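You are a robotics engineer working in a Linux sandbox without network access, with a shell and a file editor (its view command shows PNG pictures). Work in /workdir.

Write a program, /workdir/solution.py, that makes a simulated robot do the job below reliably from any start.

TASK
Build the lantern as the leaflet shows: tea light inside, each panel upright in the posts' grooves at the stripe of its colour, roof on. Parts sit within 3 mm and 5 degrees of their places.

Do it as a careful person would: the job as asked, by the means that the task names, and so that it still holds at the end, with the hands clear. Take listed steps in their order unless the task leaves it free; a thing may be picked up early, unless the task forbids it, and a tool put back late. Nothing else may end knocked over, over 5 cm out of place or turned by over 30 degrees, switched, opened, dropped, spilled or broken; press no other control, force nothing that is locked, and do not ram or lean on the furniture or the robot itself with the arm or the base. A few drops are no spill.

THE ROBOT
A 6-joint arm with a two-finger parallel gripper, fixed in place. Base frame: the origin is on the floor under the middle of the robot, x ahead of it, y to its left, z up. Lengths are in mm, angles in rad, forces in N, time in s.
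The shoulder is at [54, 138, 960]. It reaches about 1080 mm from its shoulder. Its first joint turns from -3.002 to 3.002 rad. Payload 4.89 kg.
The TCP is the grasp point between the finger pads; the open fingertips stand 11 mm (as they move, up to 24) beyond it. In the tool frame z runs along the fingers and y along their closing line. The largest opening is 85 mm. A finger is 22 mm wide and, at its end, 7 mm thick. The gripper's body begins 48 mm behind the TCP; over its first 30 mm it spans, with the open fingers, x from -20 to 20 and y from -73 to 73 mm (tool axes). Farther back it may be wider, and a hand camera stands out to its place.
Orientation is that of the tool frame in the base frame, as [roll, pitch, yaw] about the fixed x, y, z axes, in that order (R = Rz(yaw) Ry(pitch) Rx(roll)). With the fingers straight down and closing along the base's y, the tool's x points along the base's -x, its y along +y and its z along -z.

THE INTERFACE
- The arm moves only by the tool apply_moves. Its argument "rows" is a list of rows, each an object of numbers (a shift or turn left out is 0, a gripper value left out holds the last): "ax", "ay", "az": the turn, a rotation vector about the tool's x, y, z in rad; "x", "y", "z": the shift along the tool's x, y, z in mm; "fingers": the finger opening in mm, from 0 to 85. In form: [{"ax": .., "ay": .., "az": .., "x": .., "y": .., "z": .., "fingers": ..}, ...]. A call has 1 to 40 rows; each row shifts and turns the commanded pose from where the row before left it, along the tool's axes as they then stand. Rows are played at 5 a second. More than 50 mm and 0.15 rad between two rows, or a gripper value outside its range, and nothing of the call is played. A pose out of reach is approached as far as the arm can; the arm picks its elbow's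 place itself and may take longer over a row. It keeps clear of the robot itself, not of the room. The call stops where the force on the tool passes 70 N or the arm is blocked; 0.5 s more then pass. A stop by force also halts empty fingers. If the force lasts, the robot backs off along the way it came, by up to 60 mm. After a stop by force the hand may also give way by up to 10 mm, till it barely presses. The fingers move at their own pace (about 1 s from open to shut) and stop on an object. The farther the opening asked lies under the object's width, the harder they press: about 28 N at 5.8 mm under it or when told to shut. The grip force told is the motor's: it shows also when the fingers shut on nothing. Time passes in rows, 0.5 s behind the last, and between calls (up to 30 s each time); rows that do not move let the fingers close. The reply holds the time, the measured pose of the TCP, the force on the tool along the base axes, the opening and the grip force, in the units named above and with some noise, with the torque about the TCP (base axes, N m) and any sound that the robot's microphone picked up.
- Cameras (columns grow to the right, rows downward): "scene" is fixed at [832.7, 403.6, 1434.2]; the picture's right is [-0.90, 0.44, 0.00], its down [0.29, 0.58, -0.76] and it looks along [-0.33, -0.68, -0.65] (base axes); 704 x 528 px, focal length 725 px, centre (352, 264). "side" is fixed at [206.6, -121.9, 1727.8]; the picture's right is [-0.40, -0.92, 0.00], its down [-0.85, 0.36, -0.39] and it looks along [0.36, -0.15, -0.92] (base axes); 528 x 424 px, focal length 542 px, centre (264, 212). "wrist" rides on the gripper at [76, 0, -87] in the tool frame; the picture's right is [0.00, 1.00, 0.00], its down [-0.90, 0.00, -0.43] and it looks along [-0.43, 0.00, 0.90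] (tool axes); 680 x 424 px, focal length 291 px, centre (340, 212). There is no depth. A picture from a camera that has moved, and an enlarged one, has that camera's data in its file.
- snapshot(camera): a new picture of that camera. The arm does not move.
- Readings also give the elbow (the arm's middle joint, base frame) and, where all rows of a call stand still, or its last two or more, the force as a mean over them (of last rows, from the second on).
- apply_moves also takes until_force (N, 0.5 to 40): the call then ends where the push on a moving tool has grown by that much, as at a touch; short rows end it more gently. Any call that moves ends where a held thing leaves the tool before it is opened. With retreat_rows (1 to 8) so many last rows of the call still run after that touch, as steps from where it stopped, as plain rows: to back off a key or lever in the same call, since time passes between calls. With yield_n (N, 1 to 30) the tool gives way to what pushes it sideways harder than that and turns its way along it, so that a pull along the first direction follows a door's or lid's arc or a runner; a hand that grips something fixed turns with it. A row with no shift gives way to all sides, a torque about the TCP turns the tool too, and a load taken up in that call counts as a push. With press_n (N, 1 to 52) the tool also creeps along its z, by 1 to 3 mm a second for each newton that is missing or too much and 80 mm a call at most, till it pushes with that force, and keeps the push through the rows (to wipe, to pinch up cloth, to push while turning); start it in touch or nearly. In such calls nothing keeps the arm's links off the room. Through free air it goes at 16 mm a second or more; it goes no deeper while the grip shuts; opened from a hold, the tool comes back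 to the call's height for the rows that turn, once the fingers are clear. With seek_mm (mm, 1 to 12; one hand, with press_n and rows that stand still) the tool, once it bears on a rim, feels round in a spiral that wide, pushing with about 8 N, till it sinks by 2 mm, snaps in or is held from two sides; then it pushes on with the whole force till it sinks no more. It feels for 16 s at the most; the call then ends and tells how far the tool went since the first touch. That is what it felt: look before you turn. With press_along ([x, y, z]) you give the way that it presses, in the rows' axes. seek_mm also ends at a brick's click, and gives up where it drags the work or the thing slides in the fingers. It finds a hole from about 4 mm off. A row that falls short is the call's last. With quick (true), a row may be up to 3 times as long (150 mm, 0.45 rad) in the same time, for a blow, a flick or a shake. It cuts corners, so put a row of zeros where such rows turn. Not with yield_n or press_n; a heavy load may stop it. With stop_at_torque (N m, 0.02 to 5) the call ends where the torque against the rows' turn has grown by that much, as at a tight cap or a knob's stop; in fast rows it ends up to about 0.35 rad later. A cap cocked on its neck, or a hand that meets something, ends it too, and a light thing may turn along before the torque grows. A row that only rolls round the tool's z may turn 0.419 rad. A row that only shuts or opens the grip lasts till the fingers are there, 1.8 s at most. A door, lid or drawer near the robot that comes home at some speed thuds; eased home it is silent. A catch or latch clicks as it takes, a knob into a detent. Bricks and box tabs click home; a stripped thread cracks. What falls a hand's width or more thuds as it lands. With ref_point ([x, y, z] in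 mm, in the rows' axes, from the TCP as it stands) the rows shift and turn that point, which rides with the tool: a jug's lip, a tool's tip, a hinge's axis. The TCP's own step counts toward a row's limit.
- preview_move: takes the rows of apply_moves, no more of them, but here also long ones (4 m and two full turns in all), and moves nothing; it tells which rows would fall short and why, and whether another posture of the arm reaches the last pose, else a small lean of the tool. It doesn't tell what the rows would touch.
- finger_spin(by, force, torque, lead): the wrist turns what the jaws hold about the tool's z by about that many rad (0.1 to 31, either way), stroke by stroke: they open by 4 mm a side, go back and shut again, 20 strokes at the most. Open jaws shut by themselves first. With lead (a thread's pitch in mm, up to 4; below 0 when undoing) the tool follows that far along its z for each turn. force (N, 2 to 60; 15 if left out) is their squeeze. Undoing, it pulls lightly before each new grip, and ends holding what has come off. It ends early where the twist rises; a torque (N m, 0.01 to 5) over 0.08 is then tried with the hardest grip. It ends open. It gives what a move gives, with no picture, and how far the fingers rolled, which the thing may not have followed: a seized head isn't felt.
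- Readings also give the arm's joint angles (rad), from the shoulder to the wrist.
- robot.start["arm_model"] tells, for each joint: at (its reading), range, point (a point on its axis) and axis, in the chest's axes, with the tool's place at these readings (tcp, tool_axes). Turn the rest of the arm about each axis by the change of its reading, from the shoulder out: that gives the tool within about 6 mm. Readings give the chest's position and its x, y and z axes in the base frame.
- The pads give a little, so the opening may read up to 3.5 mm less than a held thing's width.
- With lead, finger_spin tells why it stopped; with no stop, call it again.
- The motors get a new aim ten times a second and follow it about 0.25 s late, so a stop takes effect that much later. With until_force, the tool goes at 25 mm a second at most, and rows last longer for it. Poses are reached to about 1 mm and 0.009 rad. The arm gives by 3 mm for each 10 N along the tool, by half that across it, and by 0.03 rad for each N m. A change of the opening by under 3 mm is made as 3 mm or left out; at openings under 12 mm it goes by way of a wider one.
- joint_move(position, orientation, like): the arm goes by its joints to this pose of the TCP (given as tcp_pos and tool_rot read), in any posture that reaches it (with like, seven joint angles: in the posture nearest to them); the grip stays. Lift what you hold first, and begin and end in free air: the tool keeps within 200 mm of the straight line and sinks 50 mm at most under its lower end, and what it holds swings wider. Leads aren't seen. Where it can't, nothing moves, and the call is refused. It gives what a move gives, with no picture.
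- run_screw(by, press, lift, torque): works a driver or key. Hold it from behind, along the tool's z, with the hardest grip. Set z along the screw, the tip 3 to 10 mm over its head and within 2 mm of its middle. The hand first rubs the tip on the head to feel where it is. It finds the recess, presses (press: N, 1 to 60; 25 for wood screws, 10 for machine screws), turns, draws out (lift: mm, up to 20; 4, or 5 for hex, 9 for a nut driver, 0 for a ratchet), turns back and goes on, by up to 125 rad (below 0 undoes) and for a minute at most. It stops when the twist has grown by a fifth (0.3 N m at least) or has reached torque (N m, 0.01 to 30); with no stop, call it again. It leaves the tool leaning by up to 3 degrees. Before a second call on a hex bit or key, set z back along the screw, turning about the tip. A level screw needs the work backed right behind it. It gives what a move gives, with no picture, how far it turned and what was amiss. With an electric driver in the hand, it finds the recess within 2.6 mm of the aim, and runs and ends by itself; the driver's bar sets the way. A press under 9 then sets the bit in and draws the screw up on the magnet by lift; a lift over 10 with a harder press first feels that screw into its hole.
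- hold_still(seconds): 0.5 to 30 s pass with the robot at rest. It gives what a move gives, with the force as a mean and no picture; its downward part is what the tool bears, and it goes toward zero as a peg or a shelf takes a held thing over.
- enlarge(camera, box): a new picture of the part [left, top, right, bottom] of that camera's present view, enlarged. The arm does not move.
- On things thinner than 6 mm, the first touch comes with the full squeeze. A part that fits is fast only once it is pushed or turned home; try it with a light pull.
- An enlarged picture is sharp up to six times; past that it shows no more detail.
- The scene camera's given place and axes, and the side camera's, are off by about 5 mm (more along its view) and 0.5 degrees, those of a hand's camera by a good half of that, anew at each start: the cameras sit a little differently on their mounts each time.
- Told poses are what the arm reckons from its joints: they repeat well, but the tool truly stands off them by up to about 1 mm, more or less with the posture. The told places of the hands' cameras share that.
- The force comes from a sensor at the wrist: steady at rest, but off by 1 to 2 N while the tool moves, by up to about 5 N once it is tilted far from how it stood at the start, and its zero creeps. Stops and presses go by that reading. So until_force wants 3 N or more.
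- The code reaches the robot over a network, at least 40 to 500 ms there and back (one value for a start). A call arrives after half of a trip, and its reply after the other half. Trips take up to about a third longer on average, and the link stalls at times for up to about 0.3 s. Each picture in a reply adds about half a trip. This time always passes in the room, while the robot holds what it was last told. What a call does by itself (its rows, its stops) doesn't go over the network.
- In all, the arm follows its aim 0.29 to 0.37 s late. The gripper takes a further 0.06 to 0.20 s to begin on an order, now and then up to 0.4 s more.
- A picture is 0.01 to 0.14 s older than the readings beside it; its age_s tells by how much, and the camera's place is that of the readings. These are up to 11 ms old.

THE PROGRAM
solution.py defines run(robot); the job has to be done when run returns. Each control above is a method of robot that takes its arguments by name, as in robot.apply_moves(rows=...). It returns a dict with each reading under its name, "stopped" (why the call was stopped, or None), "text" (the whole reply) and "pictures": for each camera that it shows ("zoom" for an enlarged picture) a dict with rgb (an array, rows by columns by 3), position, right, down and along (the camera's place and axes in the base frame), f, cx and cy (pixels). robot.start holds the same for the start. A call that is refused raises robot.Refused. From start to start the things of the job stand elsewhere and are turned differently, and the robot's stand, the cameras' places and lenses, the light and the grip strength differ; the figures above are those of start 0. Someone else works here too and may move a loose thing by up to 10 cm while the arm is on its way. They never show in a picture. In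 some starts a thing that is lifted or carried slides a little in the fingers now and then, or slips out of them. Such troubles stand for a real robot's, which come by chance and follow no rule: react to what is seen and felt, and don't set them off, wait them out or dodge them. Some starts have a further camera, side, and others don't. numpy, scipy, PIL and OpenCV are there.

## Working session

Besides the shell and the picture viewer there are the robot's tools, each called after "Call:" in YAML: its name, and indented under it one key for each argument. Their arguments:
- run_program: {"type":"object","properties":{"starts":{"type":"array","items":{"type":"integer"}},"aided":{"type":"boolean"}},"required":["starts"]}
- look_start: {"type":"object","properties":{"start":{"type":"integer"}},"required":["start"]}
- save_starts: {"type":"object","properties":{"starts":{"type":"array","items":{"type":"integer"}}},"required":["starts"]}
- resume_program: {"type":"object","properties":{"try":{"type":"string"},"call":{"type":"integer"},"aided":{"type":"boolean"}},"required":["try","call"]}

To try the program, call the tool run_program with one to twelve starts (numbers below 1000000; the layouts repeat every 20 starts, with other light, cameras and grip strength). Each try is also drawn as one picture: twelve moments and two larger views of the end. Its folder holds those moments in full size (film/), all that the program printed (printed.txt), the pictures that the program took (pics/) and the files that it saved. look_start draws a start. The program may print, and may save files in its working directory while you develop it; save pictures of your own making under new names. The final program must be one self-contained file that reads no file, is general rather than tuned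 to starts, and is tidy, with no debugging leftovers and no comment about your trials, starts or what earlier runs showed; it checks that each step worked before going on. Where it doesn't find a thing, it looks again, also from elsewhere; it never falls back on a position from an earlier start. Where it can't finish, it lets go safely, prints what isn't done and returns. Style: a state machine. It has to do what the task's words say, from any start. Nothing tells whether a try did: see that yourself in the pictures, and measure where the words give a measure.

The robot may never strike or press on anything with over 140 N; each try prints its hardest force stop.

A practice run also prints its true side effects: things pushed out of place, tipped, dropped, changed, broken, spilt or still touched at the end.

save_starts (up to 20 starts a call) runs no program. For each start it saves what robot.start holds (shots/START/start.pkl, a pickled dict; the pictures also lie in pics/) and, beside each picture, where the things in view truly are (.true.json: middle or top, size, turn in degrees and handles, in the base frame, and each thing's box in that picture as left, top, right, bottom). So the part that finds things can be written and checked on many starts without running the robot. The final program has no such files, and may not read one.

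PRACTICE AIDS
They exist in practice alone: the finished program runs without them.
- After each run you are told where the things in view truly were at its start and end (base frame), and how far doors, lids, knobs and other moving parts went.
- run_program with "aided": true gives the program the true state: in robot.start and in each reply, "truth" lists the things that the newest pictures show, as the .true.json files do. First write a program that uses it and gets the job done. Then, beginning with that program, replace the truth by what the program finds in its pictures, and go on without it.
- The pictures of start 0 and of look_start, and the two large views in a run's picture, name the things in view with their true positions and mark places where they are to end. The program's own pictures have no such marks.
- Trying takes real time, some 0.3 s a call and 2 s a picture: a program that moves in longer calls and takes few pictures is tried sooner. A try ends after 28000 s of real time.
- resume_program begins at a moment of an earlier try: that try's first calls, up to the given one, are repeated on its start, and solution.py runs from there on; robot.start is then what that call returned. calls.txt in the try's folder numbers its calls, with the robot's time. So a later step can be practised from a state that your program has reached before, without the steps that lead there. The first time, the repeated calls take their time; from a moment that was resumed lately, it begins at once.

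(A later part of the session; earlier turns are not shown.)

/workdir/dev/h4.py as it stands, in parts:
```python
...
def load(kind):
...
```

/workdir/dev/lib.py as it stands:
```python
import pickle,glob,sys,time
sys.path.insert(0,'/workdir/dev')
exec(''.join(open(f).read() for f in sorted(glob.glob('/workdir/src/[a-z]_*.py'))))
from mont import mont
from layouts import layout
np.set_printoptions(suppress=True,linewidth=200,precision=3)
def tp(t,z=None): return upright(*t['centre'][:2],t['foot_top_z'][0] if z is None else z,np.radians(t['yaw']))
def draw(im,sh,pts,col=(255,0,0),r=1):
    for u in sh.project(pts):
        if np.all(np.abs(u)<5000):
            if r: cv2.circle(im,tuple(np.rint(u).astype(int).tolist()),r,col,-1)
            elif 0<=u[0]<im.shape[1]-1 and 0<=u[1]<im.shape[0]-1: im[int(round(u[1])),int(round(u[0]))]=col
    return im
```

```bash
cd /workdir && cat src/a_geometry.py src/b_vision.py
```

```text
"""Builds the lantern: tea light, four grooved posts, four panels, roof.

Parts are found by colour patterns and measured by fitting their edges in
pictures of the hand camera. Poses are 4 x 4 matrices, in mm and rad.
"""
from functools import cached_property
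from itertools import product
from typing import NamedTuple

import cv2
import numpy as np
from scipy.ndimage import median_filter, minimum_filter
from scipy.optimize import linear_sum_assignment
from scipy.spatial.transform import Rotation

QUARTER = np.pi / 2
UP = np.array([0.0, 0.0, 1.0])


# ---------------------------------------------------------------- poses

def frame(position=(0, 0, 0), turn=(0, 0, 0)):
    """The pose (or poses) with this position and rotation vector."""
    position, turn = np.broadcast_arrays(np.array(position, float), np.array(turn, float))
    pose = np.zeros(position.shape[:-1] + (4, 4))
    pose[..., :3, :3] = Rotation.from_rotvec(turn.copy()).as_matrix()
    pose[..., :3, 3] = position
    pose[..., 3, 3] = 1
    return pose


def from_axes(position, axes):
    pose = frame(position)
    pose[:3, :3] = Rotation.from_matrix(np.transpose(axes)).as_matrix()
    return pose


def upright(x=0, y=0, z=0, yaw=0):
    return frame((x, y, z), (0, 0, yaw))


def inverse(pose):
    return np.linalg.inv(pose)


def place(pose, points):
    return np.asarray(points, float) @ pose[:3, :3].T + pose[:3, 3]


def origin(pose):
    return pose[:3, 3].copy()


def turn_of(pose):
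    return Rotation.from_matrix(pose[:3, :3]).as_rotvec()


def yaw_of(pose):
    return np.arctan2(pose[1, 0], pose[0, 0])


def lean_of(pose):
    return np.arccos(np.clip(pose[2, 2], -1, 1))


def lifted(pose, height):
    return frame((0, 0, height)) @ pose


def length(vector):
    return float(np.linalg.norm(vector))


def gap(one, other):
    """The distance and the angle between two poses."""
    return length(origin(one) - origin(other)), length(turn_of(inverse(one) @ other))


def grid(*axes):
    return np.array(list(product(*map(np.atleast_1d, axes))), float)


def circle(radius, z, count=12):
    angles = np.linspace(0, 2 * np.pi, count, endpoint=False)
    return np.c_[radius * np.cos(angles), radius * np.sin(angles), np.full(count, z)]


def fourfold(points):
    return np.concatenate([place(upright(yaw=k * QUARTER), points) for k in range(4)])


# ---------------------------------------------------------------- pictures

class Shot:
    """A picture with its camera; mount corrects the camera's told pose."""

    def __init__(self, picture, mount=np.eye(4), wood=None):
        self.told = from_axes(picture["position"], [picture[k] for k in ("right", "down", "along")])
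        self.eye = self.told @ mount
        self.focal = picture["f"]
        self.centre = np.array([picture["cx"], picture["cy"]]) - 0.5
        self.rgb = cv2.GaussianBlur(picture["rgb"].astype(np.float32), (0, 0), 0.8)
        self.size = np.array(self.rgb.shape[1::-1])
        self.wood = wood
        self.covers = []

    def project(self, points, eye=None):
        local = place(inverse(self.eye if eye is None else eye), points)
        return local[..., :2] / np.maximum(local[..., 2:], 1) * self.focal + self.centre

    def scale(self, points):
        """Pixels for each mm at these points."""
        return self.focal / np.maximum(place(inverse(self.eye), points)[..., 2], 1)

    def sees(self, points, solids=()):
        """Which points are in the picture and behind no box, given as (pose, half sizes)."""
        pixels = self.project(points)
        seen = np.all((pixels > 4) & (pixels < self.size - 5), axis=1)
        for pose, half in [*solids, *self.covers]:
            start = place(inverse(pose), points)
            ray = place(inverse(pose), origin(self.eye)) - start + 1e-9
            low, high = (-np.array(half) - start) / ray, (np.array(half) - start) / ray
            enter, leave = np.minimum(low, high).max(1), np.maximum(low, high).min(1)
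            seen &= (leave < np.maximum(enter, 0)) | (enter > 1)
        return seen

    def normals(self, points, tangents):
        along = self.project(points + 0.1 * tangents) - self.project(points)
        along /= np.linalg.norm(along, axis=-1, keepdims=True) + 1e-12
        return along[..., ::-1] * [1, -1]

    def edges_near(self, pixels, normals, reach):
        """For each pixel, the offset along its normal to the likeliest edge, or nan."""
        span = np.ceil(reach.max()) + 2
        steps = np.arange(-span, span + 0.1, 0.5)
        line = pixels[:, None] + normals[:, None] * steps[:, None]
        along = (normals[:, ::-1] * [1, -1])[:, None]
        profile = np.mean([sample(self.rgb, line + k * along) for k in (-3, -1.5, 0, 1.5, 3)], axis=0)
        slope = np.linalg.norm(profile[:, 4:] - profile[:, :-4], axis=2)
        left, middle, right, steps = slope[:, :-2], slope[:, 1:-1], slope[:, 2:], steps[3:-3]
        nearness = steps / reach[:, None]
        merit = middle / (middle + 12) * np.exp(-1.2 * nearness ** 2)
        merit *= (middle >= left) & (middle > right) & (middle > 4) & (abs(nearness) <= 1)
        best = np.arange(len(pixels)), merit.argmax(1)
        bend = np.minimum(left[best] - 2 * middle[best] + right[best], -1e-6)
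        offset = steps[best[1]] + 0.25 * (left[best] - right[best]) / bend
        return np.where(merit[best] > 0, offset, np.nan)

    def tone(self, points):
        """The mean of the logarithms of red, green and blue at these points."""
        return np.log(sample(self.rgb, self.project(points)[None])[0] + 12).mean(0)

    def edge_maps(self, reach):
        """For each of eight normals, how surely such an edge lies within reach pixels."""
        gx, gy = (cv2.Sobel(20 * np.sqrt(self.rgb + 6), -1, *order, scale=0.125) for order in ((1, 0), (0, 1)))
        xx, xy, yy = (gx * gx).sum(2), (gx * gy).sum(2), (gy * gy).sum(2)
        power = xx + yy + 1e-6
        kernel = cv2.getStructuringElement(cv2.MORPH_ELLIPSE, (2 * round(reach) + 1,) * 2)
        maps = []
        for angle in np.arange(8) * np.pi / 4:
            match = ramp(((xx - yy) * np.cos(angle) + 2 * xy * np.sin(angle)) / power, 0.6, 0.85)
            near = cv2.dilate((match * power / (power + 16)).astype(np.float32), kernel)
            maps.append(cv2.GaussianBlur(near, (0, 0), 0.5 + 0.5 * reach))
        return maps

    @cached_property
    def chroma(self):
        red, green, blue = np.moveaxis(np.log(self.rgb + 6), 2, 0)
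        return np.dstack([green - red, blue - green])

    def wood_chroma(self):
        """The commonest light, warm tint: the table, as this camera renders it."""
        tints = self.chroma[self.rgb.mean(2) > 90]
        tint = np.array([-0.17, -0.3])
        for radius in (0.14, 0.08, 0.04):
            near = tints[np.linalg.norm(tints - tint, axis=1) < radius]
            tint = np.median(near, axis=0) if len(near) > 500 else tint
        return tint

    @cached_property
    def colours(self):
        """For each colour's name, how much each pixel has that colour (0 to 1)."""
        wood = self.wood_chroma() if self.wood is None else self.wood
        a, b = np.moveaxis(self.chroma - wood.astype(np.float32), 2, 0)
        light = self.rgb.mean(2)
        return {
            "yellow": ramp(b, -0.25, -0.45) * ramp(abs(a + 0.05), 0.26, 0.18) * ramp(light, 25, 40),
            "green": ramp(a - 0.3 * b, 0.25, 0.4) * ramp(a, 0.15, 0.25) * ramp(a - b, 0.2, 0.35),
            "blue": ramp(b, 0.36, 0.48) * ramp(a, 0.0, 0.12) * ramp(light, 14, 22),
            "pink": ramp(b - a, 0.3, 0.45) * ramp(a, -0.12, -0.25) * ramp(light, 25, 40),
            "white": ramp(np.hypot(a - 0.12, b - 0.24), 0.17, 0.1) * ramp(light, 55, 85),
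            "brown": ramp(a, -0.07, -0.14) * ramp(b - a, 0.42, 0.3) * ramp(b - a, -0.25, -0.12),
            "cream": ramp(a - 0.4 * b, 0.015, 0.045) * ramp(abs(b), 0.2, 0.12) * ramp(light, 55, 85),
            "flame": ramp(b, -0.08, -0.25) * ramp(abs(a + 0.07), 0.25, 0.15) * ramp(light, 40, 60),
        }

    def share(self, colour, points, solids=()):
        """The share of the visible points that have this colour; nan if few are visible."""
        seen = self.sees(points, solids)
        if seen.mean() < 0.25:
            return np.nan
        return float(sample(self.colours[colour], self.project(points[seen])[None]).mean())


def ramp(values, zero, one):
    return np.clip((values - zero) / (one - zero), 0, 1)


def sample(image, pixels):
    return cv2.remap(image, pixels.astype(np.float32), None, cv2.INTER_LINEAR)


# ---------------------------------------------------------------- searching by colour

def search(shot, pattern, level, middle, radius, yaws, cell=3.0, count=3):
    """The best (score, pose) of a pattern that stands at this level, near middle.

    A pattern is a list of patches (colours, inside, outside): one of the colours
    shows at the points inside and not at the points outside.
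    """
    pad = int(max(np.linalg.norm(np.vstack(patch[1:])[:, :2], axis=1).max() for patch in pattern) / cell) + 2
    half = int(radius / cell)
    side = 2 * half + 1
    steps = np.arange(-half - pad, half + pad + 1) * cell
    floor = np.dstack(np.meshgrid(middle[0] + steps, middle[1] + steps, level, indexing="ij"))
    layers = {}

    def mean_over(colour, points):
        total = np.zeros((side, side), np.float32)
        for (i, j), z in zip(np.rint(points[:, :2] / cell).astype(int) + pad, points[:, 2].round()):
            if (colour, z) not in layers:
                layers[colour, z] = sample(shot.colours[colour], shot.project(floor + z * UP))
            total += layers[colour, z][i:i + side, j:j + side]
        return total / max(len(points), 1)

    scores = np.zeros((len(yaws), side, side), np.float32)
    for score, yaw in zip(scores, yaws):
        turned = upright(yaw=yaw)
        for colours, inside, outside in pattern:
            contrast = [mean_over(c, place(turned, inside)) - mean_over(c, place(turned, outside)) for c in colours]
            score += np.max(contrast, axis=0).clip(0) / len(pattern)
    found = []
    for _ in range(count):
        k, i, j = np.unravel_index(scores.argmax(), scores.shape)
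        found.append((float(scores[k, i, j]), upright(*floor[i + pad, j + pad], yaws[k])))
        near = int(24 / cell)
        scores[:, max(i - near, 0):i + near + 1, max(j - near, 0):j + near + 1] = 0
    return found


# ---------------------------------------------------------------- measuring by edges

def lines(corners, spacing, closed=False):
    """Edge samples (point, tangent) along a chain of corners."""
    corners = np.array(corners, float)
    edges = []
    for start, end in zip(corners, np.roll(corners, -1, axis=0) if closed else corners[1:]):
        count = max(2, round(length(end - start) / spacing))
        edges += [(start + (end - start) * (k + 1) / (count + 1), (end - start) / length(end - start))
                  for k in range(count)]
    return np.array(edges)


def ring(radius, z, count):
    points = circle(radius, z, count)
    return np.stack([points, np.cross(UP, points) / radius], axis=1)


def moved(pose, edges):
    return np.stack([place(pose, edges[:, 0]), edges[:, 1] @ pose[:3, :3].T], axis=1)


def all_round(edges):
    return np.concatenate([moved(upright(yaw=k * QUARTER), edges) for k in range(4)])


def carried(pose, solids):
    return [(pose @ box, half) for box, half in solids]


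def adjust(views, model, spread, reaches, start=0):
    """Finds the unknowns that lay a model's edges on the pictures' edges.

    views holds (shot, visible); model(unknowns) gives the edges and each shot's
    camera pose; spread is how large each unknown is likely to be. Returns the
    unknowns and the share of the visible edges that the pictures bear out.
    """
    spread = np.array(spread, float)
    free = np.flatnonzero(spread)
    unknowns = np.zeros(len(spread)) + start
    views = [(k, shot, seen) for k, (shot, seen) in enumerate(views) if seen.any()]
    if sum(seen.sum() for _, _, seen in views) < 12:
        return unknowns, 0.0

    def pixels(values):
        edges, eyes = model(values)
        return [shot.project(edges[seen, 0], eyes[k]) for k, shot, seen in views]

    for reach in reaches:
        edges, now = model(unknowns)[0], pixels(unknowns)
        normals = [shot.normals(edges[seen, 0], edges[seen, 1]) for _, shot, seen in views]
        scales = [shot.scale(edges[seen, 0]) for _, shot, seen in views]
        offsets = np.concatenate([view[1].edges_near(at, normal, np.maximum(reach * scale, 1.5))
                                  for view, at, normal, scale in zip(views, now, normals, scales)])
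        now, normals, scales = map(np.concatenate, (now, normals, scales))
        found = ~np.isnan(offsets)
        nudges = np.diag(spread)[free] * 1e-3
        slopes = [((np.concatenate(pixels(unknowns + nudge)) - now) * normals).sum(1) * 1e3 for nudge in nudges]
        slopes = np.reshape(slopes, (len(free), len(found))).T[found]
        noise, width = (1 + 0.25 * scales)[found], np.maximum(0.3 * reach * scales, 0.5)[found]
        step, misfit = np.zeros(len(free)), offsets[found]
        for _ in range(5):
            weighted = slopes.T / (1 + (misfit / width) ** 2) / noise ** 2
            step = np.linalg.solve(weighted @ slopes + np.eye(len(free)),
                                   weighted @ offsets[found] - unknowns[free] / spread[free])
            misfit = offsets[found] - slopes @ step
        unknowns[free] += step * spread[free]
    return unknowns, float(np.sum(abs(misfit) < 0.6 + 0.12 * scales[found]) / len(found))


def fit(shots, shape, guess, spread, reaches, solids=(), pivot=None, start=None):
    """The (quality, pose) that fits best, by shifts and turns of the guess in the pivot's axes."""
    pivot, start = (guess if given is None else given for given in (pivot, start))
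    local = inverse(pivot) @ guess
    solids = [*solids, *carried(start, shape.solids)]
    views = [(shot, shot.sees(place(start, shape.edges[:, 0]), solids)) for shot in shots]

    def pose(unknowns):
        return pivot @ frame(unknowns[:3], unknowns[3:]) @ local

    def model(unknowns):
        return moved(pose(unknowns), shape.edges), [shot.eye for shot in shots]

    offset = inverse(pivot) @ start @ inverse(local)
    unknowns, quality = adjust(views, model, spread, reaches, np.r_[origin(offset), turn_of(offset)])
    return quality, pose(unknowns)


def sweep(shot, shape, guess, offsets, step, solids=(), pivot=None, count=1):
    """The poses, of those at these offsets (about step mm apart), whose edges match best."""
    pivot = guess if pivot is None else pivot
    edges = shape.edges[shot.sees(place(guess, shape.edges[:, 0]), [*solids, *carried(guess, shape.solids)])]
    if len(edges) < 12:
        return [guess]
    edges = edges[::len(edges) // 150 + 1]
    nx, ny = shot.normals(*moved(guess, edges).transpose(1, 0, 2)).T
    kinds = np.rint(np.arctan2(ny, nx) * 8 / np.pi).astype(int) % 8
    maps = shot.edge_maps(0.5 * step * np.median(shot.scale(place(guess, edges[:, 0]))))
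    poses = pivot @ frame(offsets[:, :3], offsets[:, 3:]) @ inverse(pivot) @ guess
    scores = []
    for batch in np.array_split(poses, len(poses) // 2000 + 1):
        points = edges[:, 0] @ batch[:, :3, :3].transpose(0, 2, 1) + batch[:, None, :3, 3]
        pixels = shot.project(points)
        scores.append(sum(sample(maps[kind], pixels[:, kinds == kind]).sum(1) for kind in set(kinds)))
    best = []
    for pose in poses[np.argsort(-np.concatenate(scores))[:300]]:
        if all(abs(place(pose - other, edges[:, 0])).max() > 2.5 * step for other in best) and len(best) < count:
            best.append(pose)
    return best


def trace_strip(shot, colour, corners, poses, costs):
    """The best of these poses for a plate that shows edge-on, as a strip down the picture.

    corners are the plate's corners at the strip's top end, at its bend and at its bottom end.
    The strip has the colour, stands out from both sides and changes abruptly only at the corners.
    Rows in deep shade count neither way.
    """
    known = place(poses[costs.argmin()], corners)
    (columns, rows), scales = shot.project(known).T, shot.scale(known)
    steps = np.arange(shot.size[1])
    middle = np.c_[np.interp(steps, rows, columns), steps]
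    scale = np.interp(steps, rows, scales)

    def beside(image, offset):
        return sample(image, (middle + np.c_[offset * scale, 0 * scale])[None])[0]

    tone = np.log(shot.rgb + 12)
    centre = np.mean([beside(tone, offset) for offset in (-0.5, 0, 0.5)], axis=0)
    ridge = np.min([np.linalg.norm(beside(tone, side) - centre, axis=1) for side in (-2.6, 2.6)], axis=0)
    inside = 0.65 * beside(shot.colours[colour], 0) + 0.35 * ramp(ridge, 0.08, 0.2)
    lit = minimum_filter(ramp(np.exp(centre.max(1)) - 12, 18, 40), 5)
    covered = np.cumsum(lit * (inside - 0.4) / scale)
    slope = np.gradient(centre, axis=0)
    jump = np.linalg.norm(slope - median_filter(slope, (17, 1)), axis=1)
    jump = lit * jump / (jump + 0.025)
    broken = np.cumsum(ramp(jump, 0.45, 0.8))
    top, bend, bottom = shot.project(corners @ poses[:, :3, :3].transpose(0, 2, 1) + poses[:, None, :3, 3])[..., 1].T
    scores = np.interp(bottom, steps, covered) - np.interp(top, steps, covered) - costs
    scores += sum(3 * np.interp(row, steps[2:-2], jump[2:-2], 0, 0) for row in (top, bend, bottom))
    scores -= sum(np.interp(last - 3, steps, broken) - np.interp(first + 3, steps, broken)
                  for first, last in ((top, bend), (bend, bottom)))
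    return poses[scores.argmax()]


def measure(shot, shape, guess, slack, solids=(), rise=0, lean=0):
    """The (quality, pose) of an upright thing within slack mm of the guess."""
    steps = np.linspace(-slack, slack, 17)
    size = np.linalg.norm(shape.edges[:, 0, :2], axis=1).max()
    turning = len(shape.yaws) > 1
    offsets = grid(steps, steps, 0, 0, 0, steps / size if turning else 0)
    spread = (3, 3, rise, lean, lean, 0.05 * turning)
    return best_of(fit([shot], shape, start, spread, (1 + slack / 8, 1.5, 1, 0.7, 0.5), solids)
                   for start in sweep(shot, shape, guess, offsets, slack / 8, solids, count=2))


def best_of(rated):
    return max(rated, key=lambda item: item[0])
```

```bash
cd /workdir && cat src/c_parts.py; cat dev/hook.py; cat dev/show.py; cat dev/v.py; ls runs | tail -20
```

```text
# ---------------------------------------------------------------- the things' shapes

class Shape(NamedTuple):
    """A thing's model, with its origin in the middle of its underside."""
    edges: np.ndarray
    solids: list
    pattern: list = []
    yaws: np.ndarray = np.zeros(1)


def block(half_x, half_y, bottom, top, x=0, y=0, yaw=0):
    return upright(x, y, (bottom + top) / 2, yaw), (half_x, half_y, (top - bottom) / 2)


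def oblong(x0, x1, y0, y1, z, spacing):
    return lines([(x0, y0, z), (x1, y0, z), (x1, y1, z), (x0, y1, z)], spacing, closed=True)


def uprights(places, bottom, top, spacing):
    return np.concatenate([lines([(x, y, bottom), (x, y, top)], spacing) for x, y in places])


def disc(radius, bottom, top):
    return [block(0.96 * radius, 0.26 * radius, bottom, top, yaw=yaw) for yaw in np.arange(6) * np.pi / 6]


def combined(shape, members):
    """A shape together with further shapes, given as (pose, shape)."""
    return shape._replace(
        edges=np.concatenate([shape.edges, *(moved(pose, other.edges[::3]) for pose, other in members)]),
        solids=shape.solids + [solid for pose, other in members for solid in carried(pose, other.solids)],
        pattern=shape.pattern + [(colours, place(pose, inside), place(pose, outside))
                                 for pose, other in members for colours, inside, outside in other.pattern])


COLOURS = ("yellow", "blue", "pink", "green")
SIDES = [upright(yaw=k * QUARTER) for k in range(4)]
DECK, RECESS_FLOOR, SOCKET_FLOOR, SOCKET = 24.0, 18.0, 8.0, 44.87
POST_HEIGHT, PANEL_HEIGHT, PANEL_HALF = 126.0, 109.0, 40.5
EAVES = SOCKET_FLOOR + POST_HEIGHT

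STRIPE = grid(57, (-20, 0, 20), DECK)
BASE = Shape(
    edges=np.concatenate([ring(19.6, DECK, 32), all_round(np.concatenate([
        oblong(49.95, 64.1, -29.85, 29.85, DECK + 0.2, 3.1),
        oblong(SOCKET - 9.23, SOCKET + 9.23, SOCKET - 9.23, SOCKET + 9.23, DECK, 3.5),
        lines([(63.8, 30, DECK), (63.8, 63.8, DECK), (30, 63.8, DECK)], 3.1)]))]),
    solids=[block(63, 63, 0, DECK - 0.2)],
    pattern=[(("white",), circle(31, DECK), fourfold(grid(80, (-45, 0, 45), DECK)))]
    + [(COLOURS, place(side, STRIPE), place(side, [(38, -12, DECK), (38, 12, DECK), (57, -48, DECK), (57, 48, DECK)]))
       for side in SIDES],
    yaws=np.radians(np.arange(0, 90, 9)))

TEA_LIGHT = Shape(
    edges=np.concatenate([ring(18.75, 16.5, 64), ring(19.05, 0.6, 64)]),
    solids=disc(18.5, 0, 15.5),
    pattern=[(("cream",), circle(13, 17), circle(29, 9)), (("flame",), grid(0, 0, (23, 26)), circle(14, 17))])

ROOF = Shape(
    edges=np.concatenate([ring(11.9, 48.3, 24), all_round(lines([(59.8, -59.8, 11), (59.8, 59.8, 11), (16, 16, 27)], 4))]),
    solids=[block(59, 59, 0, 10.5), block(35, 35, 0, 19), *disc(11.5, 30, 47.5)],
    pattern=[(("white",), fourfold(grid(50, (-50, -25, 0, 25), 14)), fourfold(grid(73, (-45, -15, 15, 45), 11))),
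             (("brown",), circle(5, 48, 4), circle(36, 19))],
    yaws=BASE.yaws)

# PLAIN_POST is what a post shows whichever way it is turned; its grooves are on its +x and +y faces.
PLAIN_POST = Shape(
    edges=np.concatenate([uprights(grid((-9, 9), (-9, 9)), 3, POST_HEIGHT - 3, 5)] + [
        all_round(lines([(half, groove, z), (half, half, z), (groove, half, z)], 1.2))
        for half, groove, z in [(7.8, 3.1, POST_HEIGHT), (9, 1.9, POST_HEIGHT - 3), (9, 1.9, 3)]]),
    solids=[block(8.9, 8.9, 0, POST_HEIGHT - 3.2), block(7.7, 7.7, 0, POST_HEIGHT - 0.1)],
    pattern=[(("brown",), grid((-4, 4), (-4, 4), (100, 120)), grid((-28, 28), 0, POST_HEIGHT))])
GROOVE = np.concatenate([
    lines([(x, y, POST_HEIGHT) for x, y in [(7.8, -3.05), (4.05, -3.05), (4.05, 3.05), (7.8, 3.05)]], 1.2),
    uprights([(9, -1.85), (9, 1.85)], 3, POST_HEIGHT - 3, 10)])
POST = PLAIN_POST._replace(edges=np.concatenate([PLAIN_POST.edges, GROOVE, moved(SIDES[1], GROOVE)]))

PANEL = Shape(
    edges=np.concatenate([
        uprights(grid((-PANEL_HALF, PANEL_HALF), (-1.5, 1.5)), 0, PANEL_HEIGHT, 6),
        *(lines([(-PANEL_HALF, y, PANEL_HEIGHT), (PANEL_HALF, y, PANEL_HEIGHT)], 4) for y in (-1.5, 1.5)),
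        *(lines([(x, -1, z), (x, 1, z)], 0.3) for x, z in grid((-PANEL_HALF, PANEL_HALF), (0, PANEL_HEIGHT)))]),
    solids=[block(PANEL_HALF - 0.1, 1.4, 0.1, PANEL_HEIGHT - 0.1)],
    pattern=[(COLOURS, grid((-32, 0, 32), 0, (97, 105)), grid((-56, 56), 0, 103))])

HOLDER = Shape(oblong(-83, 83, -97, 97, 26, 5), [block(82.5, 96.5, 0, 25.5)], [], np.radians(np.arange(0, 360, 6)))
POST_SLOTS = [upright(-61, y, 8) for y in (-75, -25, 25, 75)]
PANEL_SLOTS = [frame((29, y, 8), (0.033, 0, 0)) for y in (-60, -20, 20, 60)]




# ======== dev hook
import pickle as _pk, traceback as _tb, os as _os
_LOG=[];_FITS=[]
class _Rec:
    def __init__(s,r): s._r=r; s.start=r.start; s.Refused=r.Refused; s.n=0
    def __getattr__(s,k):
        f=getattr(s._r,k)
        def g(**kw):
            r=f(**kw); s.n+=1; _LOG.append((k,kw,r))
            if r.get('stopped'): print('   [%d] STOP'%s.n,r['stopped'].split(';')[0][:110].replace('the force on the tool changed by as much as was asked','touch'),r.get('force'),r.get('grip_width'))
            for key in r:
                if key not in _KEYS and 'times;' not in key and not key.startswith('stopped'): print('   [%d] KEY'%s.n,key,str(r[key])[:200])
            return r
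        return g
_KEYS={'taken','mean force','t','tcp_pos','tool_rot','force','ft_torque','grip_width','finger_force','joint angles','chest position','chest axes','stopped','text','pictures','elbow','truth',"joints allow a turn about the tool's z of"}
_run=run
#<trace
def _wrap(cls,name,after,before=None):
    f=cls.__dict__[name]
    def g(s,*a,**k):
        b=before(s,*a,**k) if before else None
        r=f(s,*a,**k)
        if after: after(s,r,b,*a,**k)
        return r
    g.__name__=name;setattr(cls,name,g)
_JOB=[None]
def _state(n):
    def b(s):
        _JOB[0]=s;print(f"{s.arm.reading['t']:6.1f} {n} {s.part.name if s.part else ''}")
    return b
for _n in 'find_base calibrate survey choose approach grasp carry lower enter thread insert withdraw release recover give_up finish locate inspect'.split():
    if _n in Job.__dict__: _wrap(Job,_n,None,_state(_n))
def _pm(s,r,b,arm,guess,solids,rise=0):
    d=inverse(guess)@r[1];print('   #%d'%getattr(arm.robot,'n',0),'check' if rise else 'part',round(r[0],2),origin(d).round(1),(turn_of(d)*1000).round())
def _ph(s,r,b,shot,guess,pivot,slips,play):
    c=inverse(pivot)@r[1]@inverse(guess)@pivot
    if slips is SLIDES: print('   slide',round(r[0],2),round(c[2,3],1),'SLID'*bool(abs(c[2,3])>2.5))
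    else: print('   #%d held'%getattr(_JOB[0].robot,'n',0),round(r[0],2),origin(c).round(1),(turn_of(c)*1000).round(),'SLID'*bool(abs(c[2,3])>2.5))
for _c in (Part,TeaLight,Post,Panel,Roof):
    if 'measure' in _c.__dict__: _wrap(_c,'measure',_pm)
    if 'measure_held' in _c.__dict__: _wrap(_c,'measure_held',_ph)
_Q=[0];_measure=measure
def measure(*a,**k):
    r=_measure(*a,**k);_Q[0]=r[0];return r
_wrap(Job,'follow',lambda s,r,b,thing,*a:print('  ',thing.name[0].upper(),round(_Q[0],2),(origin(thing.pose)-b)[:2].round(1),*[int(lean_of(thing.pose)*1000)]*(thing is s.lantern)),lambda s,thing,*a:origin(thing.pose))
_wrap(Job,'find',lambda s,r,b,thing:print('   FOUND',thing.name,round(_Q[0],2),origin(thing.pose).round(),round(np.degrees(yaw_of(thing.pose)))))
_wrap(Job,'thread',lambda s,r,b:print('   drag',s.arm.push))
_wrap(Arm,'grip',lambda s,r,b,o:o or print('   w',s.width,s.reading['finger_force']))
def _rel(s):
    d=inverse(s.lantern.pose@s.seat)@s.arm.pose@s.held;print('   in',origin(d).round(1),(turn_of(d)*1000).round(),s.arm.reading['force'])
_wrap(Job,'release',None,_rel)
#trace>
def run(robot):
    np.set_printoptions(suppress=True,linewidth=200,precision=3)
    import io,contextlib
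    out=io.StringIO()
    with contextlib.redirect_stdout(out):
        try: _run(_Rec(robot))
        except Exception: print(_tb.format_exc()[-900:])
    open('out.txt','w').write(out.getvalue()); print(out.getvalue().splitlines()[-1][:200])
    _pk.dump((dict(robot.start),_LOG),open('log.pkl','wb'))
import sys,re
# compact view of a run's out.txt: one line per part
txt=open(f'/workdir/runs/{sys.argv[1]}/out.txt').read().splitlines()
pat=sys.argv[2] if len(sys.argv)>2 else ''
out=[];cur=''
for l in txt:
    m=re.match(r'\s*([\d.]+) ([a-z_]+) ?(.*)',l)
    if m:
        if m[2] in('approach','recover','find_base','finish','give_up','locate'): out.append(cur);cur=f'{float(m[1]):.0f} {m[2].upper()[:3]} {m[3]}:'
        continue
    l=re.sub(r'\s+',' ',l.strip()).replace('[ ','[').replace(' ]',']');l=re.sub(r'(?<![\d])-?0\.(?!\d)','0',l);l=re.sub(r'(?<![\d])0\.','.',l)
    cur+=' '+l+';'
out.append(cur)
for l in out:
    if re.search(pat,l): print(l[:int(sys.argv[3]) if len(sys.argv)>3 else 900])
"""v.py RUN:call ... -> overlays of the best fits of those calls (negative: counted from the last fit)"""
exec(open('/workdir/dev/replay.py').read().split("if __name__")[0])
ims=[];cur=None
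for a in sys.argv[1:]:
    run,cs=a.split(':')
    replay(run);B=best_fits()
    for c in map(int,cs.split(',')):
        f=B[c] if c<0 else [b for b in B if b['call']==c][0]
        ims.append(overlay(f,True))
n=len(ims);mont(ims,'/workdir/pics/a.png',min(n,2 if n<5 else 3),1 if n<5 else .8)
015_start0
016_start0
016_start1
016_start3
017_start12
017_start6
017_start7
018_start12
018_start6
018_start7
019_start12
020_start12
021_start12
022_start12
023_start10
023_start11
023_start13
023_start14
023_start8
023_start9
```

```bash
cd /workdir && for s in 9 11 13; do echo == $s; python3 dev/show.py 023_start$s '' 1200 | tail -4; done; for s in 8 10 14; do echo == $s; python3 dev/show.py 023_start$s 'REC|SLID|STOP.*STOP' 330; done
```

```text
== 9
221 REC yellow panel: #168 held .89 [-1.6 .1 5.9] [4. 9. -3.] SLID; L .81 [0 -.3] 2; slide .82 .0; L .81 [-.1 .2] 2; [175] STOP stopped in row 9: touch [-.2, .1, 1.1] 2.9; enter: the yellow panel does not enter;
232 REC yellow panel: #178 held .89 [-1.5 .1 5.7] [4. 8. -3.] SLID; L .83 [-.1 -.1] 2; slide .76 -.0; L .83 [.2 .3] 2; [185] STOP stopped in row 11: touch [.1, .2, -.2] 2.9; enter: the yellow panel does not enter;
243 REC yellow panel: #188 held .88 [-1.6 .1 5.9] [4. 9. -3.] SLID; L .83 [-.3 -.3] 2; slide .77 .0; L .83 [.2 .3] 2; [195] STOP stopped in row 12: touch [-.2, -.2, 1.0] 2.9; enter: the yellow panel does not enter;
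254 GIV yellow panel: Not done: yellow panel, pink panel, blue panel, green panel, roof;
== 11
0 FIN : FOUND holder .85 [803. -134. 737.] -137; H .86 [-.7 1.5];
31 APP tea light: FOUND tea light .93 [437. -453. 737.] 0; #26 part .86 [1. -.8 0] [0 0 0]; w 36.9 41.6; #32 held .79 [0 .1 -.6] [0 -19. 0]; L 1.0 [-.1 0] 0; [34] STOP stopped in row 3: the held thing left the tool [-.4, -.1, -.3] .9; lower: the arm did not get there (stopped in row 3: the held thing left the tool; the commanded pose is now the measured one);
49 REC tea light:
49 GIV tea light: Not done: tea light, post, post, post, post, yellow panel, pink panel, blue panel, green panel, roof;
== 13
430 REC roof: #249 held .92 [.3 0 -.6] [2. 1. 0]; L .78 [0 .5] 0; slide .91 .0; L .0 [0 0] 0; enter: the lantern does not show as it should;
438 REC roof: #256 held .9 [.3 0 -.5] [2. 1. 0]; L .79 [.1 -.5] 0; slide .91 -.0; L 1.0 [-4.8 3.7] 0; [263] STOP stopped in row 4: touch [.3, .4, -.5] 23.7; insert: the roof does not go in;
452 REC roof: #266 held .9 [.9 .2 -.7] [34. -51. 0]; L .76 [4.5 -3.5] 1; slide .92 -.1; L .0 [0 0] 1; enter: the lantern does not show as it should;
461 GIV roof: Not done: roof;
== 8
== 10
== 14
159 APP yellow panel: H .63 [-.4 .6]; #128 part .7 [-.6 -.1 0] [-6. 0 1.]; w 2.8 16.7; #134 held .9 [.3 -.1 5.8] [3. -3. -1.] SLID; L .83 [.1 -1.6] 4; slide .95 -.1; L .83 [-.2 0] 4; #142 held .94 [-1.1 0 1.4] [-2. -17. 3.]; drag .3; in [.1 .3 -.9] [-2. -1. -1.] [.3, .8, .7]; #148 check .86 [0 -.1 -2.1] [0 0 0];
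```

```bash
cd /workdir && python3 dev/show.py 023_start9 'post|yellow' 700 | head -8; echo; python3 dev/show.py 023_start13 'roof' 700; python3 dev/show.py 023_start13 'REC' 500 | grep -v roof; cat dev/j1.py; cat runs/023_start9/printed.txt | tail -5; ls runs/023_start9 runs/023_start9/film
```

```text
58 APP post: H .75 [0 -.3]; #46 part .94 [0 0 0] [2. -1. 1570.]; w 17.9 35.9; #52 held .85 [-.5 -.6 .7] [-2. 2. 2.]; L .92 [.4 -.4] 2; slide .85 .0; L .93 [-.4 .3] 1; in [.1 .3 -.6] [3. 0 -2.] [.1, -.2, .0]; #62 check .92 [0 0 -.5] [0 -1. 0];
84 APP post: H .78 [-.1 .5]; #65 part .95 [0 0 0] [2. 0 -1.]; w 17.9 35.6; #71 held .88 [-.3 -.1 .9] [2. 2. -1.]; L .9 [1. -.2] 4; slide .95 .0; L .91 [-.4 .2] 3; in [.3 .2 -.4] [0 0 0] [.0, -.4, .1]; #81 check .93 [0 0 -.4] [-1. -2. -1.];
109 APP post: H .76 [.3 .6]; #84 part .97 [0 0 0] [-2. 0 -3141.]; w 17.9 36.1; #90 held .9 [-.6 -.1 6.7] [-5. 0 2.] SLID; L .88 [-.9 -.8] 2; slide .89 .0; L .89 [0 .6] 1; in [.7 -.6 -.2] [-2. -3. -4.] [.2, -.2, .0]; #100 check .97 [.1 0 -.3] [3. 4. -4.];
134 APP post: H .87 [-.6 -.4]; #103 part .92 [0 0 0] [0 0 2.]; w 17.9 36.0; #109 held .93 [-.5 0 1.1] [0 -1. -1.]; L .86 [.3 -.2] 2; slide .96 -.0; L .86 [.2 .1] 2; in [-.7 -.6 -.3] [-1. -2. 2.] [-.5, -.3, .2]; #119 check .93 [0 0 -.3] [0 -3. 2.];
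162 APP yellow panel: H .76 [-.3 .3]; #122 part .99 [-.2 .1 0] [2. 0 6.]; w 2.9 30.7; #128 held .9 [-1.4 .1 5.2] [4. 7. -4.] SLID; L .83 [.2 -.1] 2; slide .77 .0; L .81 [-.5 -.1] 2; [135] STOP stopped in row 11: touch [.1, -.2, .1] 2.9; enter: the yellow panel does not enter;
187 REC yellow panel: #138 held .89 [-1.2 .2 4.9] [4. 6. -4.] SLID; L .83 [.2 -.1] 2; slide .78 -.1; L .79 [.1 0] 2; [145] STOP stopped in row 9: touch [-.2, -.3, .6] 2.9; enter: the yellow panel does not enter;
198 REC yellow panel: #148 held .89 [-1.6 .1 5.9] [4. 8. -3.] SLID; L .8 [0 -.2] 3; slide .78 .0; L .82 [0 .1] 2; [155] STOP stopped in row 11: touch [-.4, .0, -.1] 2.9; enter: the yellow panel does not enter;
210 REC yellow panel: #158 held .89 [-1.5 .1 5.7] [4. 8. -4.] SLID; L .81 [0 0] 2; slide .81 .0; L .82 [0 .2] 2; [165] STOP stopped in row 11: touch [-.4, .4, -.3] 2.9; enter: the yellow panel does not enter;

379 APP roof: FOUND roof .93 [551. -538. 735.] 63; #215 part .97 [1. .9 0] [0 0 0]; w 23.7 32.7; #221 held .91 [.3 -.1 -.6] [1. 1. -1.]; L .81 [1.3 -.2] 0; slide .9 -.0; L .0 [0 0] 0; enter: the lantern does not show as it should;
405 REC roof: #228 held .9 [.3 0 -.6] [2. 1. 0]; L .77 [.2 -.1] 0; slide .9 .0; L .0 [0 0] 0; enter: the lantern does not show as it should;
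413 REC roof: #235 held .9 [.3 0 -.5] [2. 1. 0]; L .73 [-.3 -.2] 0; slide .91 -.0; L .0 [0 0] 0; enter: the lantern does not show as it should;
421 REC roof: #242 held .89 [.3 0 -.6] [2. 1. 0]; L .79 [.3 0] 0; slide .91 -.1; L .0 [0 0] 0; enter: the lantern does not show as it should;
430 REC roof: #249 held .92 [.3 0 -.6] [2. 1. 0]; L .78 [0 .5] 0; slide .91 .0; L .0 [0 0] 0; enter: the lantern does not show as it should;
438 REC roof: #256 held .9 [.3 0 -.5] [2. 1. 0]; L .79 [.1 -.5] 0; slide .91 -.0; L 1.0 [-4.8 3.7] 0; [263] STOP stopped in row 4: touch [.3, .4, -.5] 23.7; insert: the roof does not go in;
452 REC roof: #266 held .9 [.9 .2 -.7] [34. -51. 0]; L .76 [4.5 -3.5] 1; slide .92 -.1; L .0 [0 0] 1; enter: the lantern does not show as it should;
461 GIV roof: Not done: roof;
"""prints, for a range of calls, the held part's pose in the seat's frame"""
exec(open('/workdir/dev/replay.py').read().split("if __name__")[0])
lo,hi=map(int,sys.argv[2:4]);J=[None];out=[]
_p=Arm.play;_i=Job.__init__
def init(s,r): _i(s,r);J[0]=s
def play(s,rows,**o):
    want=s.aim.copy();r=_p(s,rows,**o);j=J[0];n=ROBOT[0].n
    if lo<=n<=hi and j.held is not None:
        S=inverse(j.lantern.pose@j.seat);d=S@s.pose@j.held;w=S@want@j.held
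        out.append(f"{n} rows {len(rows)} want {origin(w).round(1)} got {origin(d).round(1)} {(turn_of(d)*1000).round()} F {(S[:3,:3]@s.reading['force']).round(1)} T {(S[:3,:3]@s.reading['ft_torque']).round(2)} {(s.reading['stopped'] or '')[:150]}")
    return r
Arm.play=play;Job.__init__=init
replay(sys.argv[1]);print('\n'.join(out))
Not done: yellow panel, pink panel, blue panel, green panel, roof
runs/023_start9:
calls.txt
film
film.png
log.pkl
out.txt
pics
printed.txt
solution.py

runs/023_start9/film:
00_0s.png
01_14s.png
02_35s.png
03_53s.png
04_74s.png
05_93s.png
06_104s.png
07_128s.png
08_155s.png
09_189s.png
10_222s.png
11_256s.png
```

```bash
cd /workdir && cat dev/replay.py; time python3 dev/j1.py 023_start9 128 160 | cut -c1-230; cat dev/j2.py
```

```text
"""replay(run) feeds a try's logged replies to the present code and records every fit."""
exec(open('/workdir/dev/lib.py').read())
class End(Exception): pass
class Replay:
    class Refused(Exception): pass
    def __init__(s,run):
        s.start,s.log=pickle.load(open(f'/workdir/runs/{run}/log.pkl','rb')); s.n=0
    def __getattr__(s,k):
        def g(**kw):
            if s.n>=len(s.log) or s.log[s.n][0]!=k: raise End(f'call {s.n+1} {k}')
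            s.n+=1; return s.log[s.n-1][2]
        return g
FITS=[];_fit=fit;ROBOT=[None]
def fit(shots,shape,guess,spread,reaches,solids=(),pivot=None,start=None):
    q,p=_fit(shots,shape,guess,spread,reaches,solids,pivot,start);guess=guess if start is None else start
    FITS.append(dict(call=ROBOT[0].n if ROBOT[0] else 0,shots=shots,shape=shape,guess=guess,spread=spread,reaches=reaches,solids=solids,pivot=pivot,q=q,pose=p)); return q,p
def replay(run,quiet=True):
    import io,contextlib
    FITS.clear();ROBOT[0]=r=Replay(run);job=Job(r)
    with contextlib.redirect_stdout(io.StringIO() if quiet else sys.stdout):
        try: job.run()
        except (End,Trouble) as e: print('replay ended',repr(e))
    return job
def overlay(f,guess=False,k=0,gamma=.7):
    sh=f['shots'][k];im=(255*(sh.rgb/255)**gamma).astype(np.uint8)
    pts=f['shape'].edges[:,0];seen=sh.sees(place(f['guess'],pts),[*f['solids'],*carried(f['guess'],f['shape'].solids)])
    if guess: draw(im,sh,place(f['guess'],pts[seen]),(0,255,255))
    draw(im,sh,place(f["pose"],pts[seen]),r=0 if f["shape"] is PANEL else 1)
    cv2.putText(im,'%d q%.2f'%(f['call'],f['q']),(4,20),0,.7,(0,255,0),2);return im
def best_fits(calls=None):
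    out={}
    for f in FITS:
        if calls is None or f['call'] in calls:
            if f['call'] not in out or f['q']>=out[f['call']]['q']: out[f['call']]=f
    return list(out.values())
if __name__=='__main__':
    replay(sys.argv[1],len(sys.argv)>2)
    if len(sys.argv)>2:
        fs=best_fits([int(a) for a in sys.argv[2:]]);mont([overlay(f,True) for f in fs],'/workdir/pics/a.png',min(2 if len(fs)<5 else 3,len(fs)),1 if len(fs)<5 else .8)
130 rows 2 want [ -0.    0.3 142. ] got [ -0.8  -0.8 141.5] [-1.  2.  5.] F [-0.1  0.1 -0.3] T [-0.01 -0.02  0.  ] 
131 rows 4 want [ -0.1   0.3 124. ] got [ -0.8  -0.6 124.1] [-1.  2. -3.] F [-0.2 -0.1  0.1] T [ 0.02 -0.02  0.01] 
134 rows 3 want [ -1.8  -0.  118. ] got [ -2.9  -1.5 117.8] [ -6. 103.  -1.] F [ 0.1  0.1 -0. ] T [-0.01 -0.    0.01] 
135 rows 12 want [-0.  0. 98.] got [  2.3   0.9 106.4] [ 1. 14. -1.] F [-0.2  0.   0.1] T [ 0.01 -0.03  0.  ] stopped in row 11: the force on the tool changed by as much as was asked; the commanded pose now lies on the row's line,
136 rows 5 want [  2.3   1.  120. ] got [  3.1   0.3 119.9] [-4.  5. -1.] F [-0.1  0.2 -0.3] T [-0.01 -0.02  0.  ] 
137 rows 4 want [ -0.    0.4 145.1] got [ -0.1   0.1 145.2] [ -4. -14.  -1.] F [-0.   0.1 -0.5] T [ 0.    0.02 -0.  ] 
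140 rows 2 want [ -0.1   0.3 142. ] got [  0.2  -0.2 141.9] [-2. -7. -0.] F [0.  0.2 0.2] T [-0.01 -0.    0.01] 
141 rows 4 want [ -0.1   0.3 124. ] got [  0.2   0.  124.4] [-2. -6. -0.] F [0.1 0.4 0.5] T [-0.05  0.04  0.01] 
144 rows 3 want [ -1.8   0.  118.1] got [ -1.6  -1.  118.3] [-3. 95.  0.] F [0.4 0.2 0.3] T [-0.03  0.04  0.01] 
145 rows 12 want [-0. -0. 98.] got [  3.3   0.9 107.7] [ 3. 44.  0.] F [-0.1  0.3  0.6] T [-0.03 -0.05  0.  ] stopped in row 9: the force on the tool changed by as much as was asked; the commanded pose now lies on the row's line, 
146 rows 5 want [  3.3   1.  120.1] got [  3.9   1.  120. ] [-0. 37.  0.] F [ 0.1  0.  -0.2] T [ 0.01  0.03 -0.02] 
147 rows 4 want [ -0.1   0.4 145.1] got [  0.8   0.3 144.4] [-1. -8.  0.] F [ 0.5  0.3 -0.1] T [-0.03  0.09  0.01] 
150 rows 2 want [ -0.2   0.4 142. ] got [  0.8   0.3 141.4] [ -1. -10.   0.] F [ 0.1  0.3 -0.2] T [-0.03  0.01 -0.  ] 
151 rows 4 want [ -0.1   0.4 124. ] got [  0.8   0.1 123. ] [ -1. -10.   0.] F [-0.1 -0.3  0.1] T [ 0.06 -0.    0.01] 
154 rows 3 want [ -1.8  -0.  118. ] got [ -0.9  -0.2 118. ] [-1. 92.  2.] F [ 0.4 -0.   0.1] T [-0.01  0.06 -0.  ] 
155 rows 12 want [ 0.   0.1 98. ] got [  2.   -0.1 105.7] [-0.  4.  2.] F [ 0.2  0.3 -0.1] T [-0.02  0.04  0.01] stopped in row 11: the force on the tool changed by as much as was asked; the commanded pose now lies on the row's li
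156 rows 5 want [  2.  -0. 120.] got [  2.4  -0.1 120.2] [-5. -4.  2.] F [ 0.  -0.  -0.6] T [ 0.01  0.01 -0.02] 
157 rows 4 want [ -0.1   0.4 145.1] got [ -0.1   0.8 145. ] [ 3. -8.  2.] F [ 0.4 -0.1 -0.2] T [ 0.02  0.07 -0.02] 
160 rows 2 want [ -0.    0.4 142. ] got [  0.3   0.4 142.3] [ 2. -8.  1.] F [ 0.3 -0.2  0.1] T [ 0.02  0.06 -0.01] 
exec(open('/workdir/dev/replay.py').read().split("if __name__")[0])
J=[None];_l=Job.lantern_below;ims=[]
def lb(s):
    n0=len(FITS);r=_l(s);n=ROBOT[0].n
    if n in map(int,sys.argv[2:]):
        sh=FITS[n0]['shots'][0];S=s.lantern.pose@s.seat;cov=carried(sh.tool@s.held,PANEL.solids);im=(255*(sh.rgb/255)**.7).astype(np.uint8);im=cv2.resize(im,None,fx=2,fy=2,interpolation=cv2.INTER_CUBIC)
        for p in s.posts:
            g=s.lantern.pose@p.seat;leans=np.linspace(-.03,.03,13)
            oth=[x for o in s.parts if o.seat is not None and o is not p for x in carried(s.lantern.pose@o.seat,o.shape.solids)]
            st=sweep(sh,POST,g,grid(0,0,0,leans,leans,0),.7,cov+oth)[0]
            q,f=fit([sh],POST,g,(.2,.2,0,.01,.01,.01),FINE,cov+oth,start=st)
            top=lambda P:place(inverse(S)@P,(0,0,126))
            print(n,top(g).round(),round(q,2),(top(f)-top(g)).round(2),file=sys.stderr)
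            pts=place(g,POST.edges[:,0]);pts=pts[sh.sees(pts,cov+oth+carried(g,POST.solids))]
            for u in sh.project(pts)*2+.5: cv2.circle(im,tuple(np.rint(u).astype(int).tolist()),1,(0,255,255),-1)
        c=sh.project(place(S,(0,0,110)))*2;ims.append(im[:,int(c[0])-150:int(c[0])+150])
    return r
Job.lantern_below=lb
replay(sys.argv[1]);mont(ims,'pics/a.png',4)
real	0m12.193s
user	0m11.343s
sys	0m1.105s
```

```bash
cd /workdir && python3 dev/j2.py 023_start9 133 143 153 2>&1 | head -20; cat runs/023_start9/calls.txt | sed -n 128,137p | cut -c1-200
```

```text
133 [-45.   0. 110.] 0.74 [-0.43 -0.23 -0.  ]
133 [-45.  90. 110.] 0.79 [-0.08 -0.13 -0.  ]
133 [ 45.  -0. 110.] 0.9 [-0.03  0.05 -0.  ]
133 [ 45.  90. 110.] 0.79 [ 0.42  0.27 -0.  ]
143 [-45.   0. 110.] 0.75 [-0.46 -0.25 -0.  ]
143 [-45.  90. 110.] 0.81 [-0.21 -0.07 -0.  ]
143 [ 45.   0. 110.] 0.84 [-0.09  0.07 -0.  ]
143 [ 45.  90. 110.] 0.84 [ 0.33  0.38 -0.  ]
153 [-45.  -0. 110.] 0.73 [-0.48 -0.22 -0.  ]
153 [-45.  90. 110.] 0.82 [-0.05 -0.19 -0.  ]
153 [ 45.  -0. 110.] 0.86 [-0.05  0.08 -0.  ]
153 [ 45.  90. 110.] 0.8 [ 0.37  0.25 -0.  ]
128 179.4 s enlarge
129 179.8 s enlarge
130 181.2 s apply_moves
131 182.8 s apply_moves
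132 182.8 s enlarge
133 183.0 s enlarge
134 184.6 s apply_moves
135 187.4 s apply_moves
136 189.1 s apply_moves
137 190.7 s apply_moves
```

View /workdir/pics/a.png

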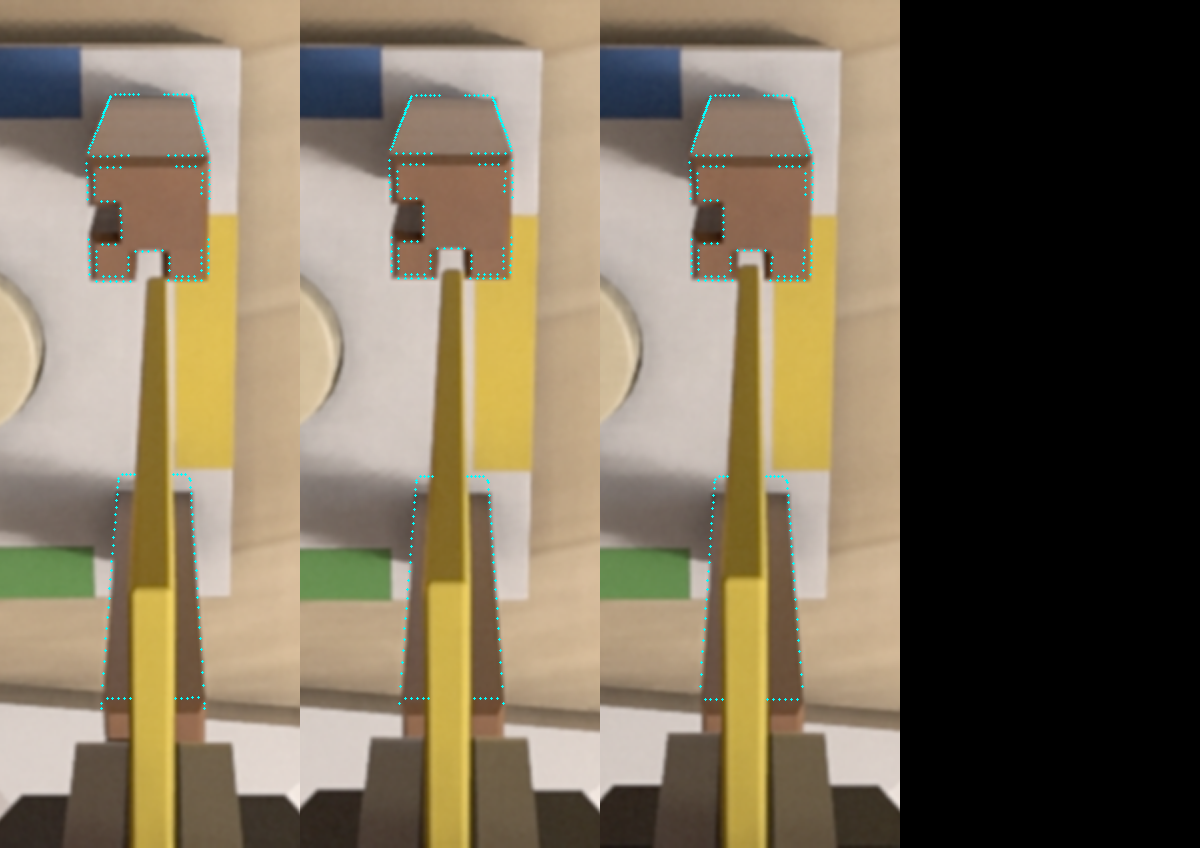

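```bash
cd /workdir && python3 dev/v.py 023_start9:128,132,138,142 && python3 - <<'E'
import pickle
s,L=pickle.load(open('runs/023_start9/log.pkl','rb'))
for n in (135,145):
    k,kw,r=L[n-1];print(r['text'][:700]);print([ (x['x'],x['y'],x['z'],x['ay']) for x in kw['rows']])
E
```

```text
t: 187.4
tcp_pos: [563.7, -250.7, 966.5]
tool_rot: [3.14, 0.018, 2.138]
force: [0.1, -0.2, 0.1]
ft_torque: [0.02, 0.02, 0.0]
grip_width: 2.9
finger_force: 31.2
joint angles: [-0.702, 0.211, 0.0, 1.805, 2.032, 1.574, 0.302]
elbow: [132.0, -52.1, 1376.1]
joints allow a turn about the tool's z of: [2.618, -3.316]
chest position: [-0.0, -0.0, 959.9]
chest axes: [[1.0, 0.0, 0.0], [0.0, 1.0, 0.0], [0.0, 0.0, 1.0]]
stopped in row 11: the force on the tool changed by as much as was asked; the commanded pose now lies on the row's line, as far along as the tool got
[(0.6, -0.5, 2.5, 0.0), (0.6, -0.5, 2.5, 0.0), (0.6, -0.5, 2.5, 0.0), (1.9, -0.0, -0.2, 0.0), (1.8, -0.1, -0.2, 0.0), (-1.9, 0.0, 1.5, 0.02), (-1.9, 0.0, 1.5, 0.02), (-2.0, 0.0, 1.4, 0.02), (-2.0, 0.0, 1.4, 0.02), (-2.0, 0.0, 1.4, 0.02), (-0.8, 0.0, 2.5, 0.0), (-0.9, 0.0, 2.5, 0.0)]
t: 198.3
tcp_pos: [561.7, -247.2, 967.2]
tool_rot: [-3.142, 0.049, 2.138]
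force: [-0.2, -0.3, 0.6]
ft_torque: [0.06, 0.0, 0.0]
grip_width: 2.9
finger_force: 30.5
joint angles: [-0.693, 0.192, 0.0, 1.836, 2.075, 1.587, 0.309]
elbow: [126.9, -46.0, 1377.1]
joints allow a turn about the tool's z of: [2.618, -3.316]
chest position: [-0.0, -0.0, 959.9]
chest axes: [[1.0, 0.0, 0.0], [0.0, 1.0, 0.0], [0.0, 0.0, 1.0]]
stopped in row 9: the force on the tool changed by as much as was asked; the commanded pose now lies on the row's line, as far along as the tool got
[(0.2, -0.3, 2.8, -0.0), (0.2, -0.3, 2.8, -0.0), (0.3, -0.3, 2.8, -0.001), (1.8, -0.0, -0.2, 0.0), (1.9, -0.0, -0.2, 0.0), (-1.9, -0.0, 1.5, 0.02), (-1.9, -0.0, 1.5, 0.02), (-2.0, -0.0, 1.4, 0.02), (-2.0, -0.0, 1.4, 0.02), (-2.0, -0.0, 1.4, 0.02), (-0.9, -0.0, 2.5, 0.0), (-0.8, -0.0, 2.5, 0.0)]
```

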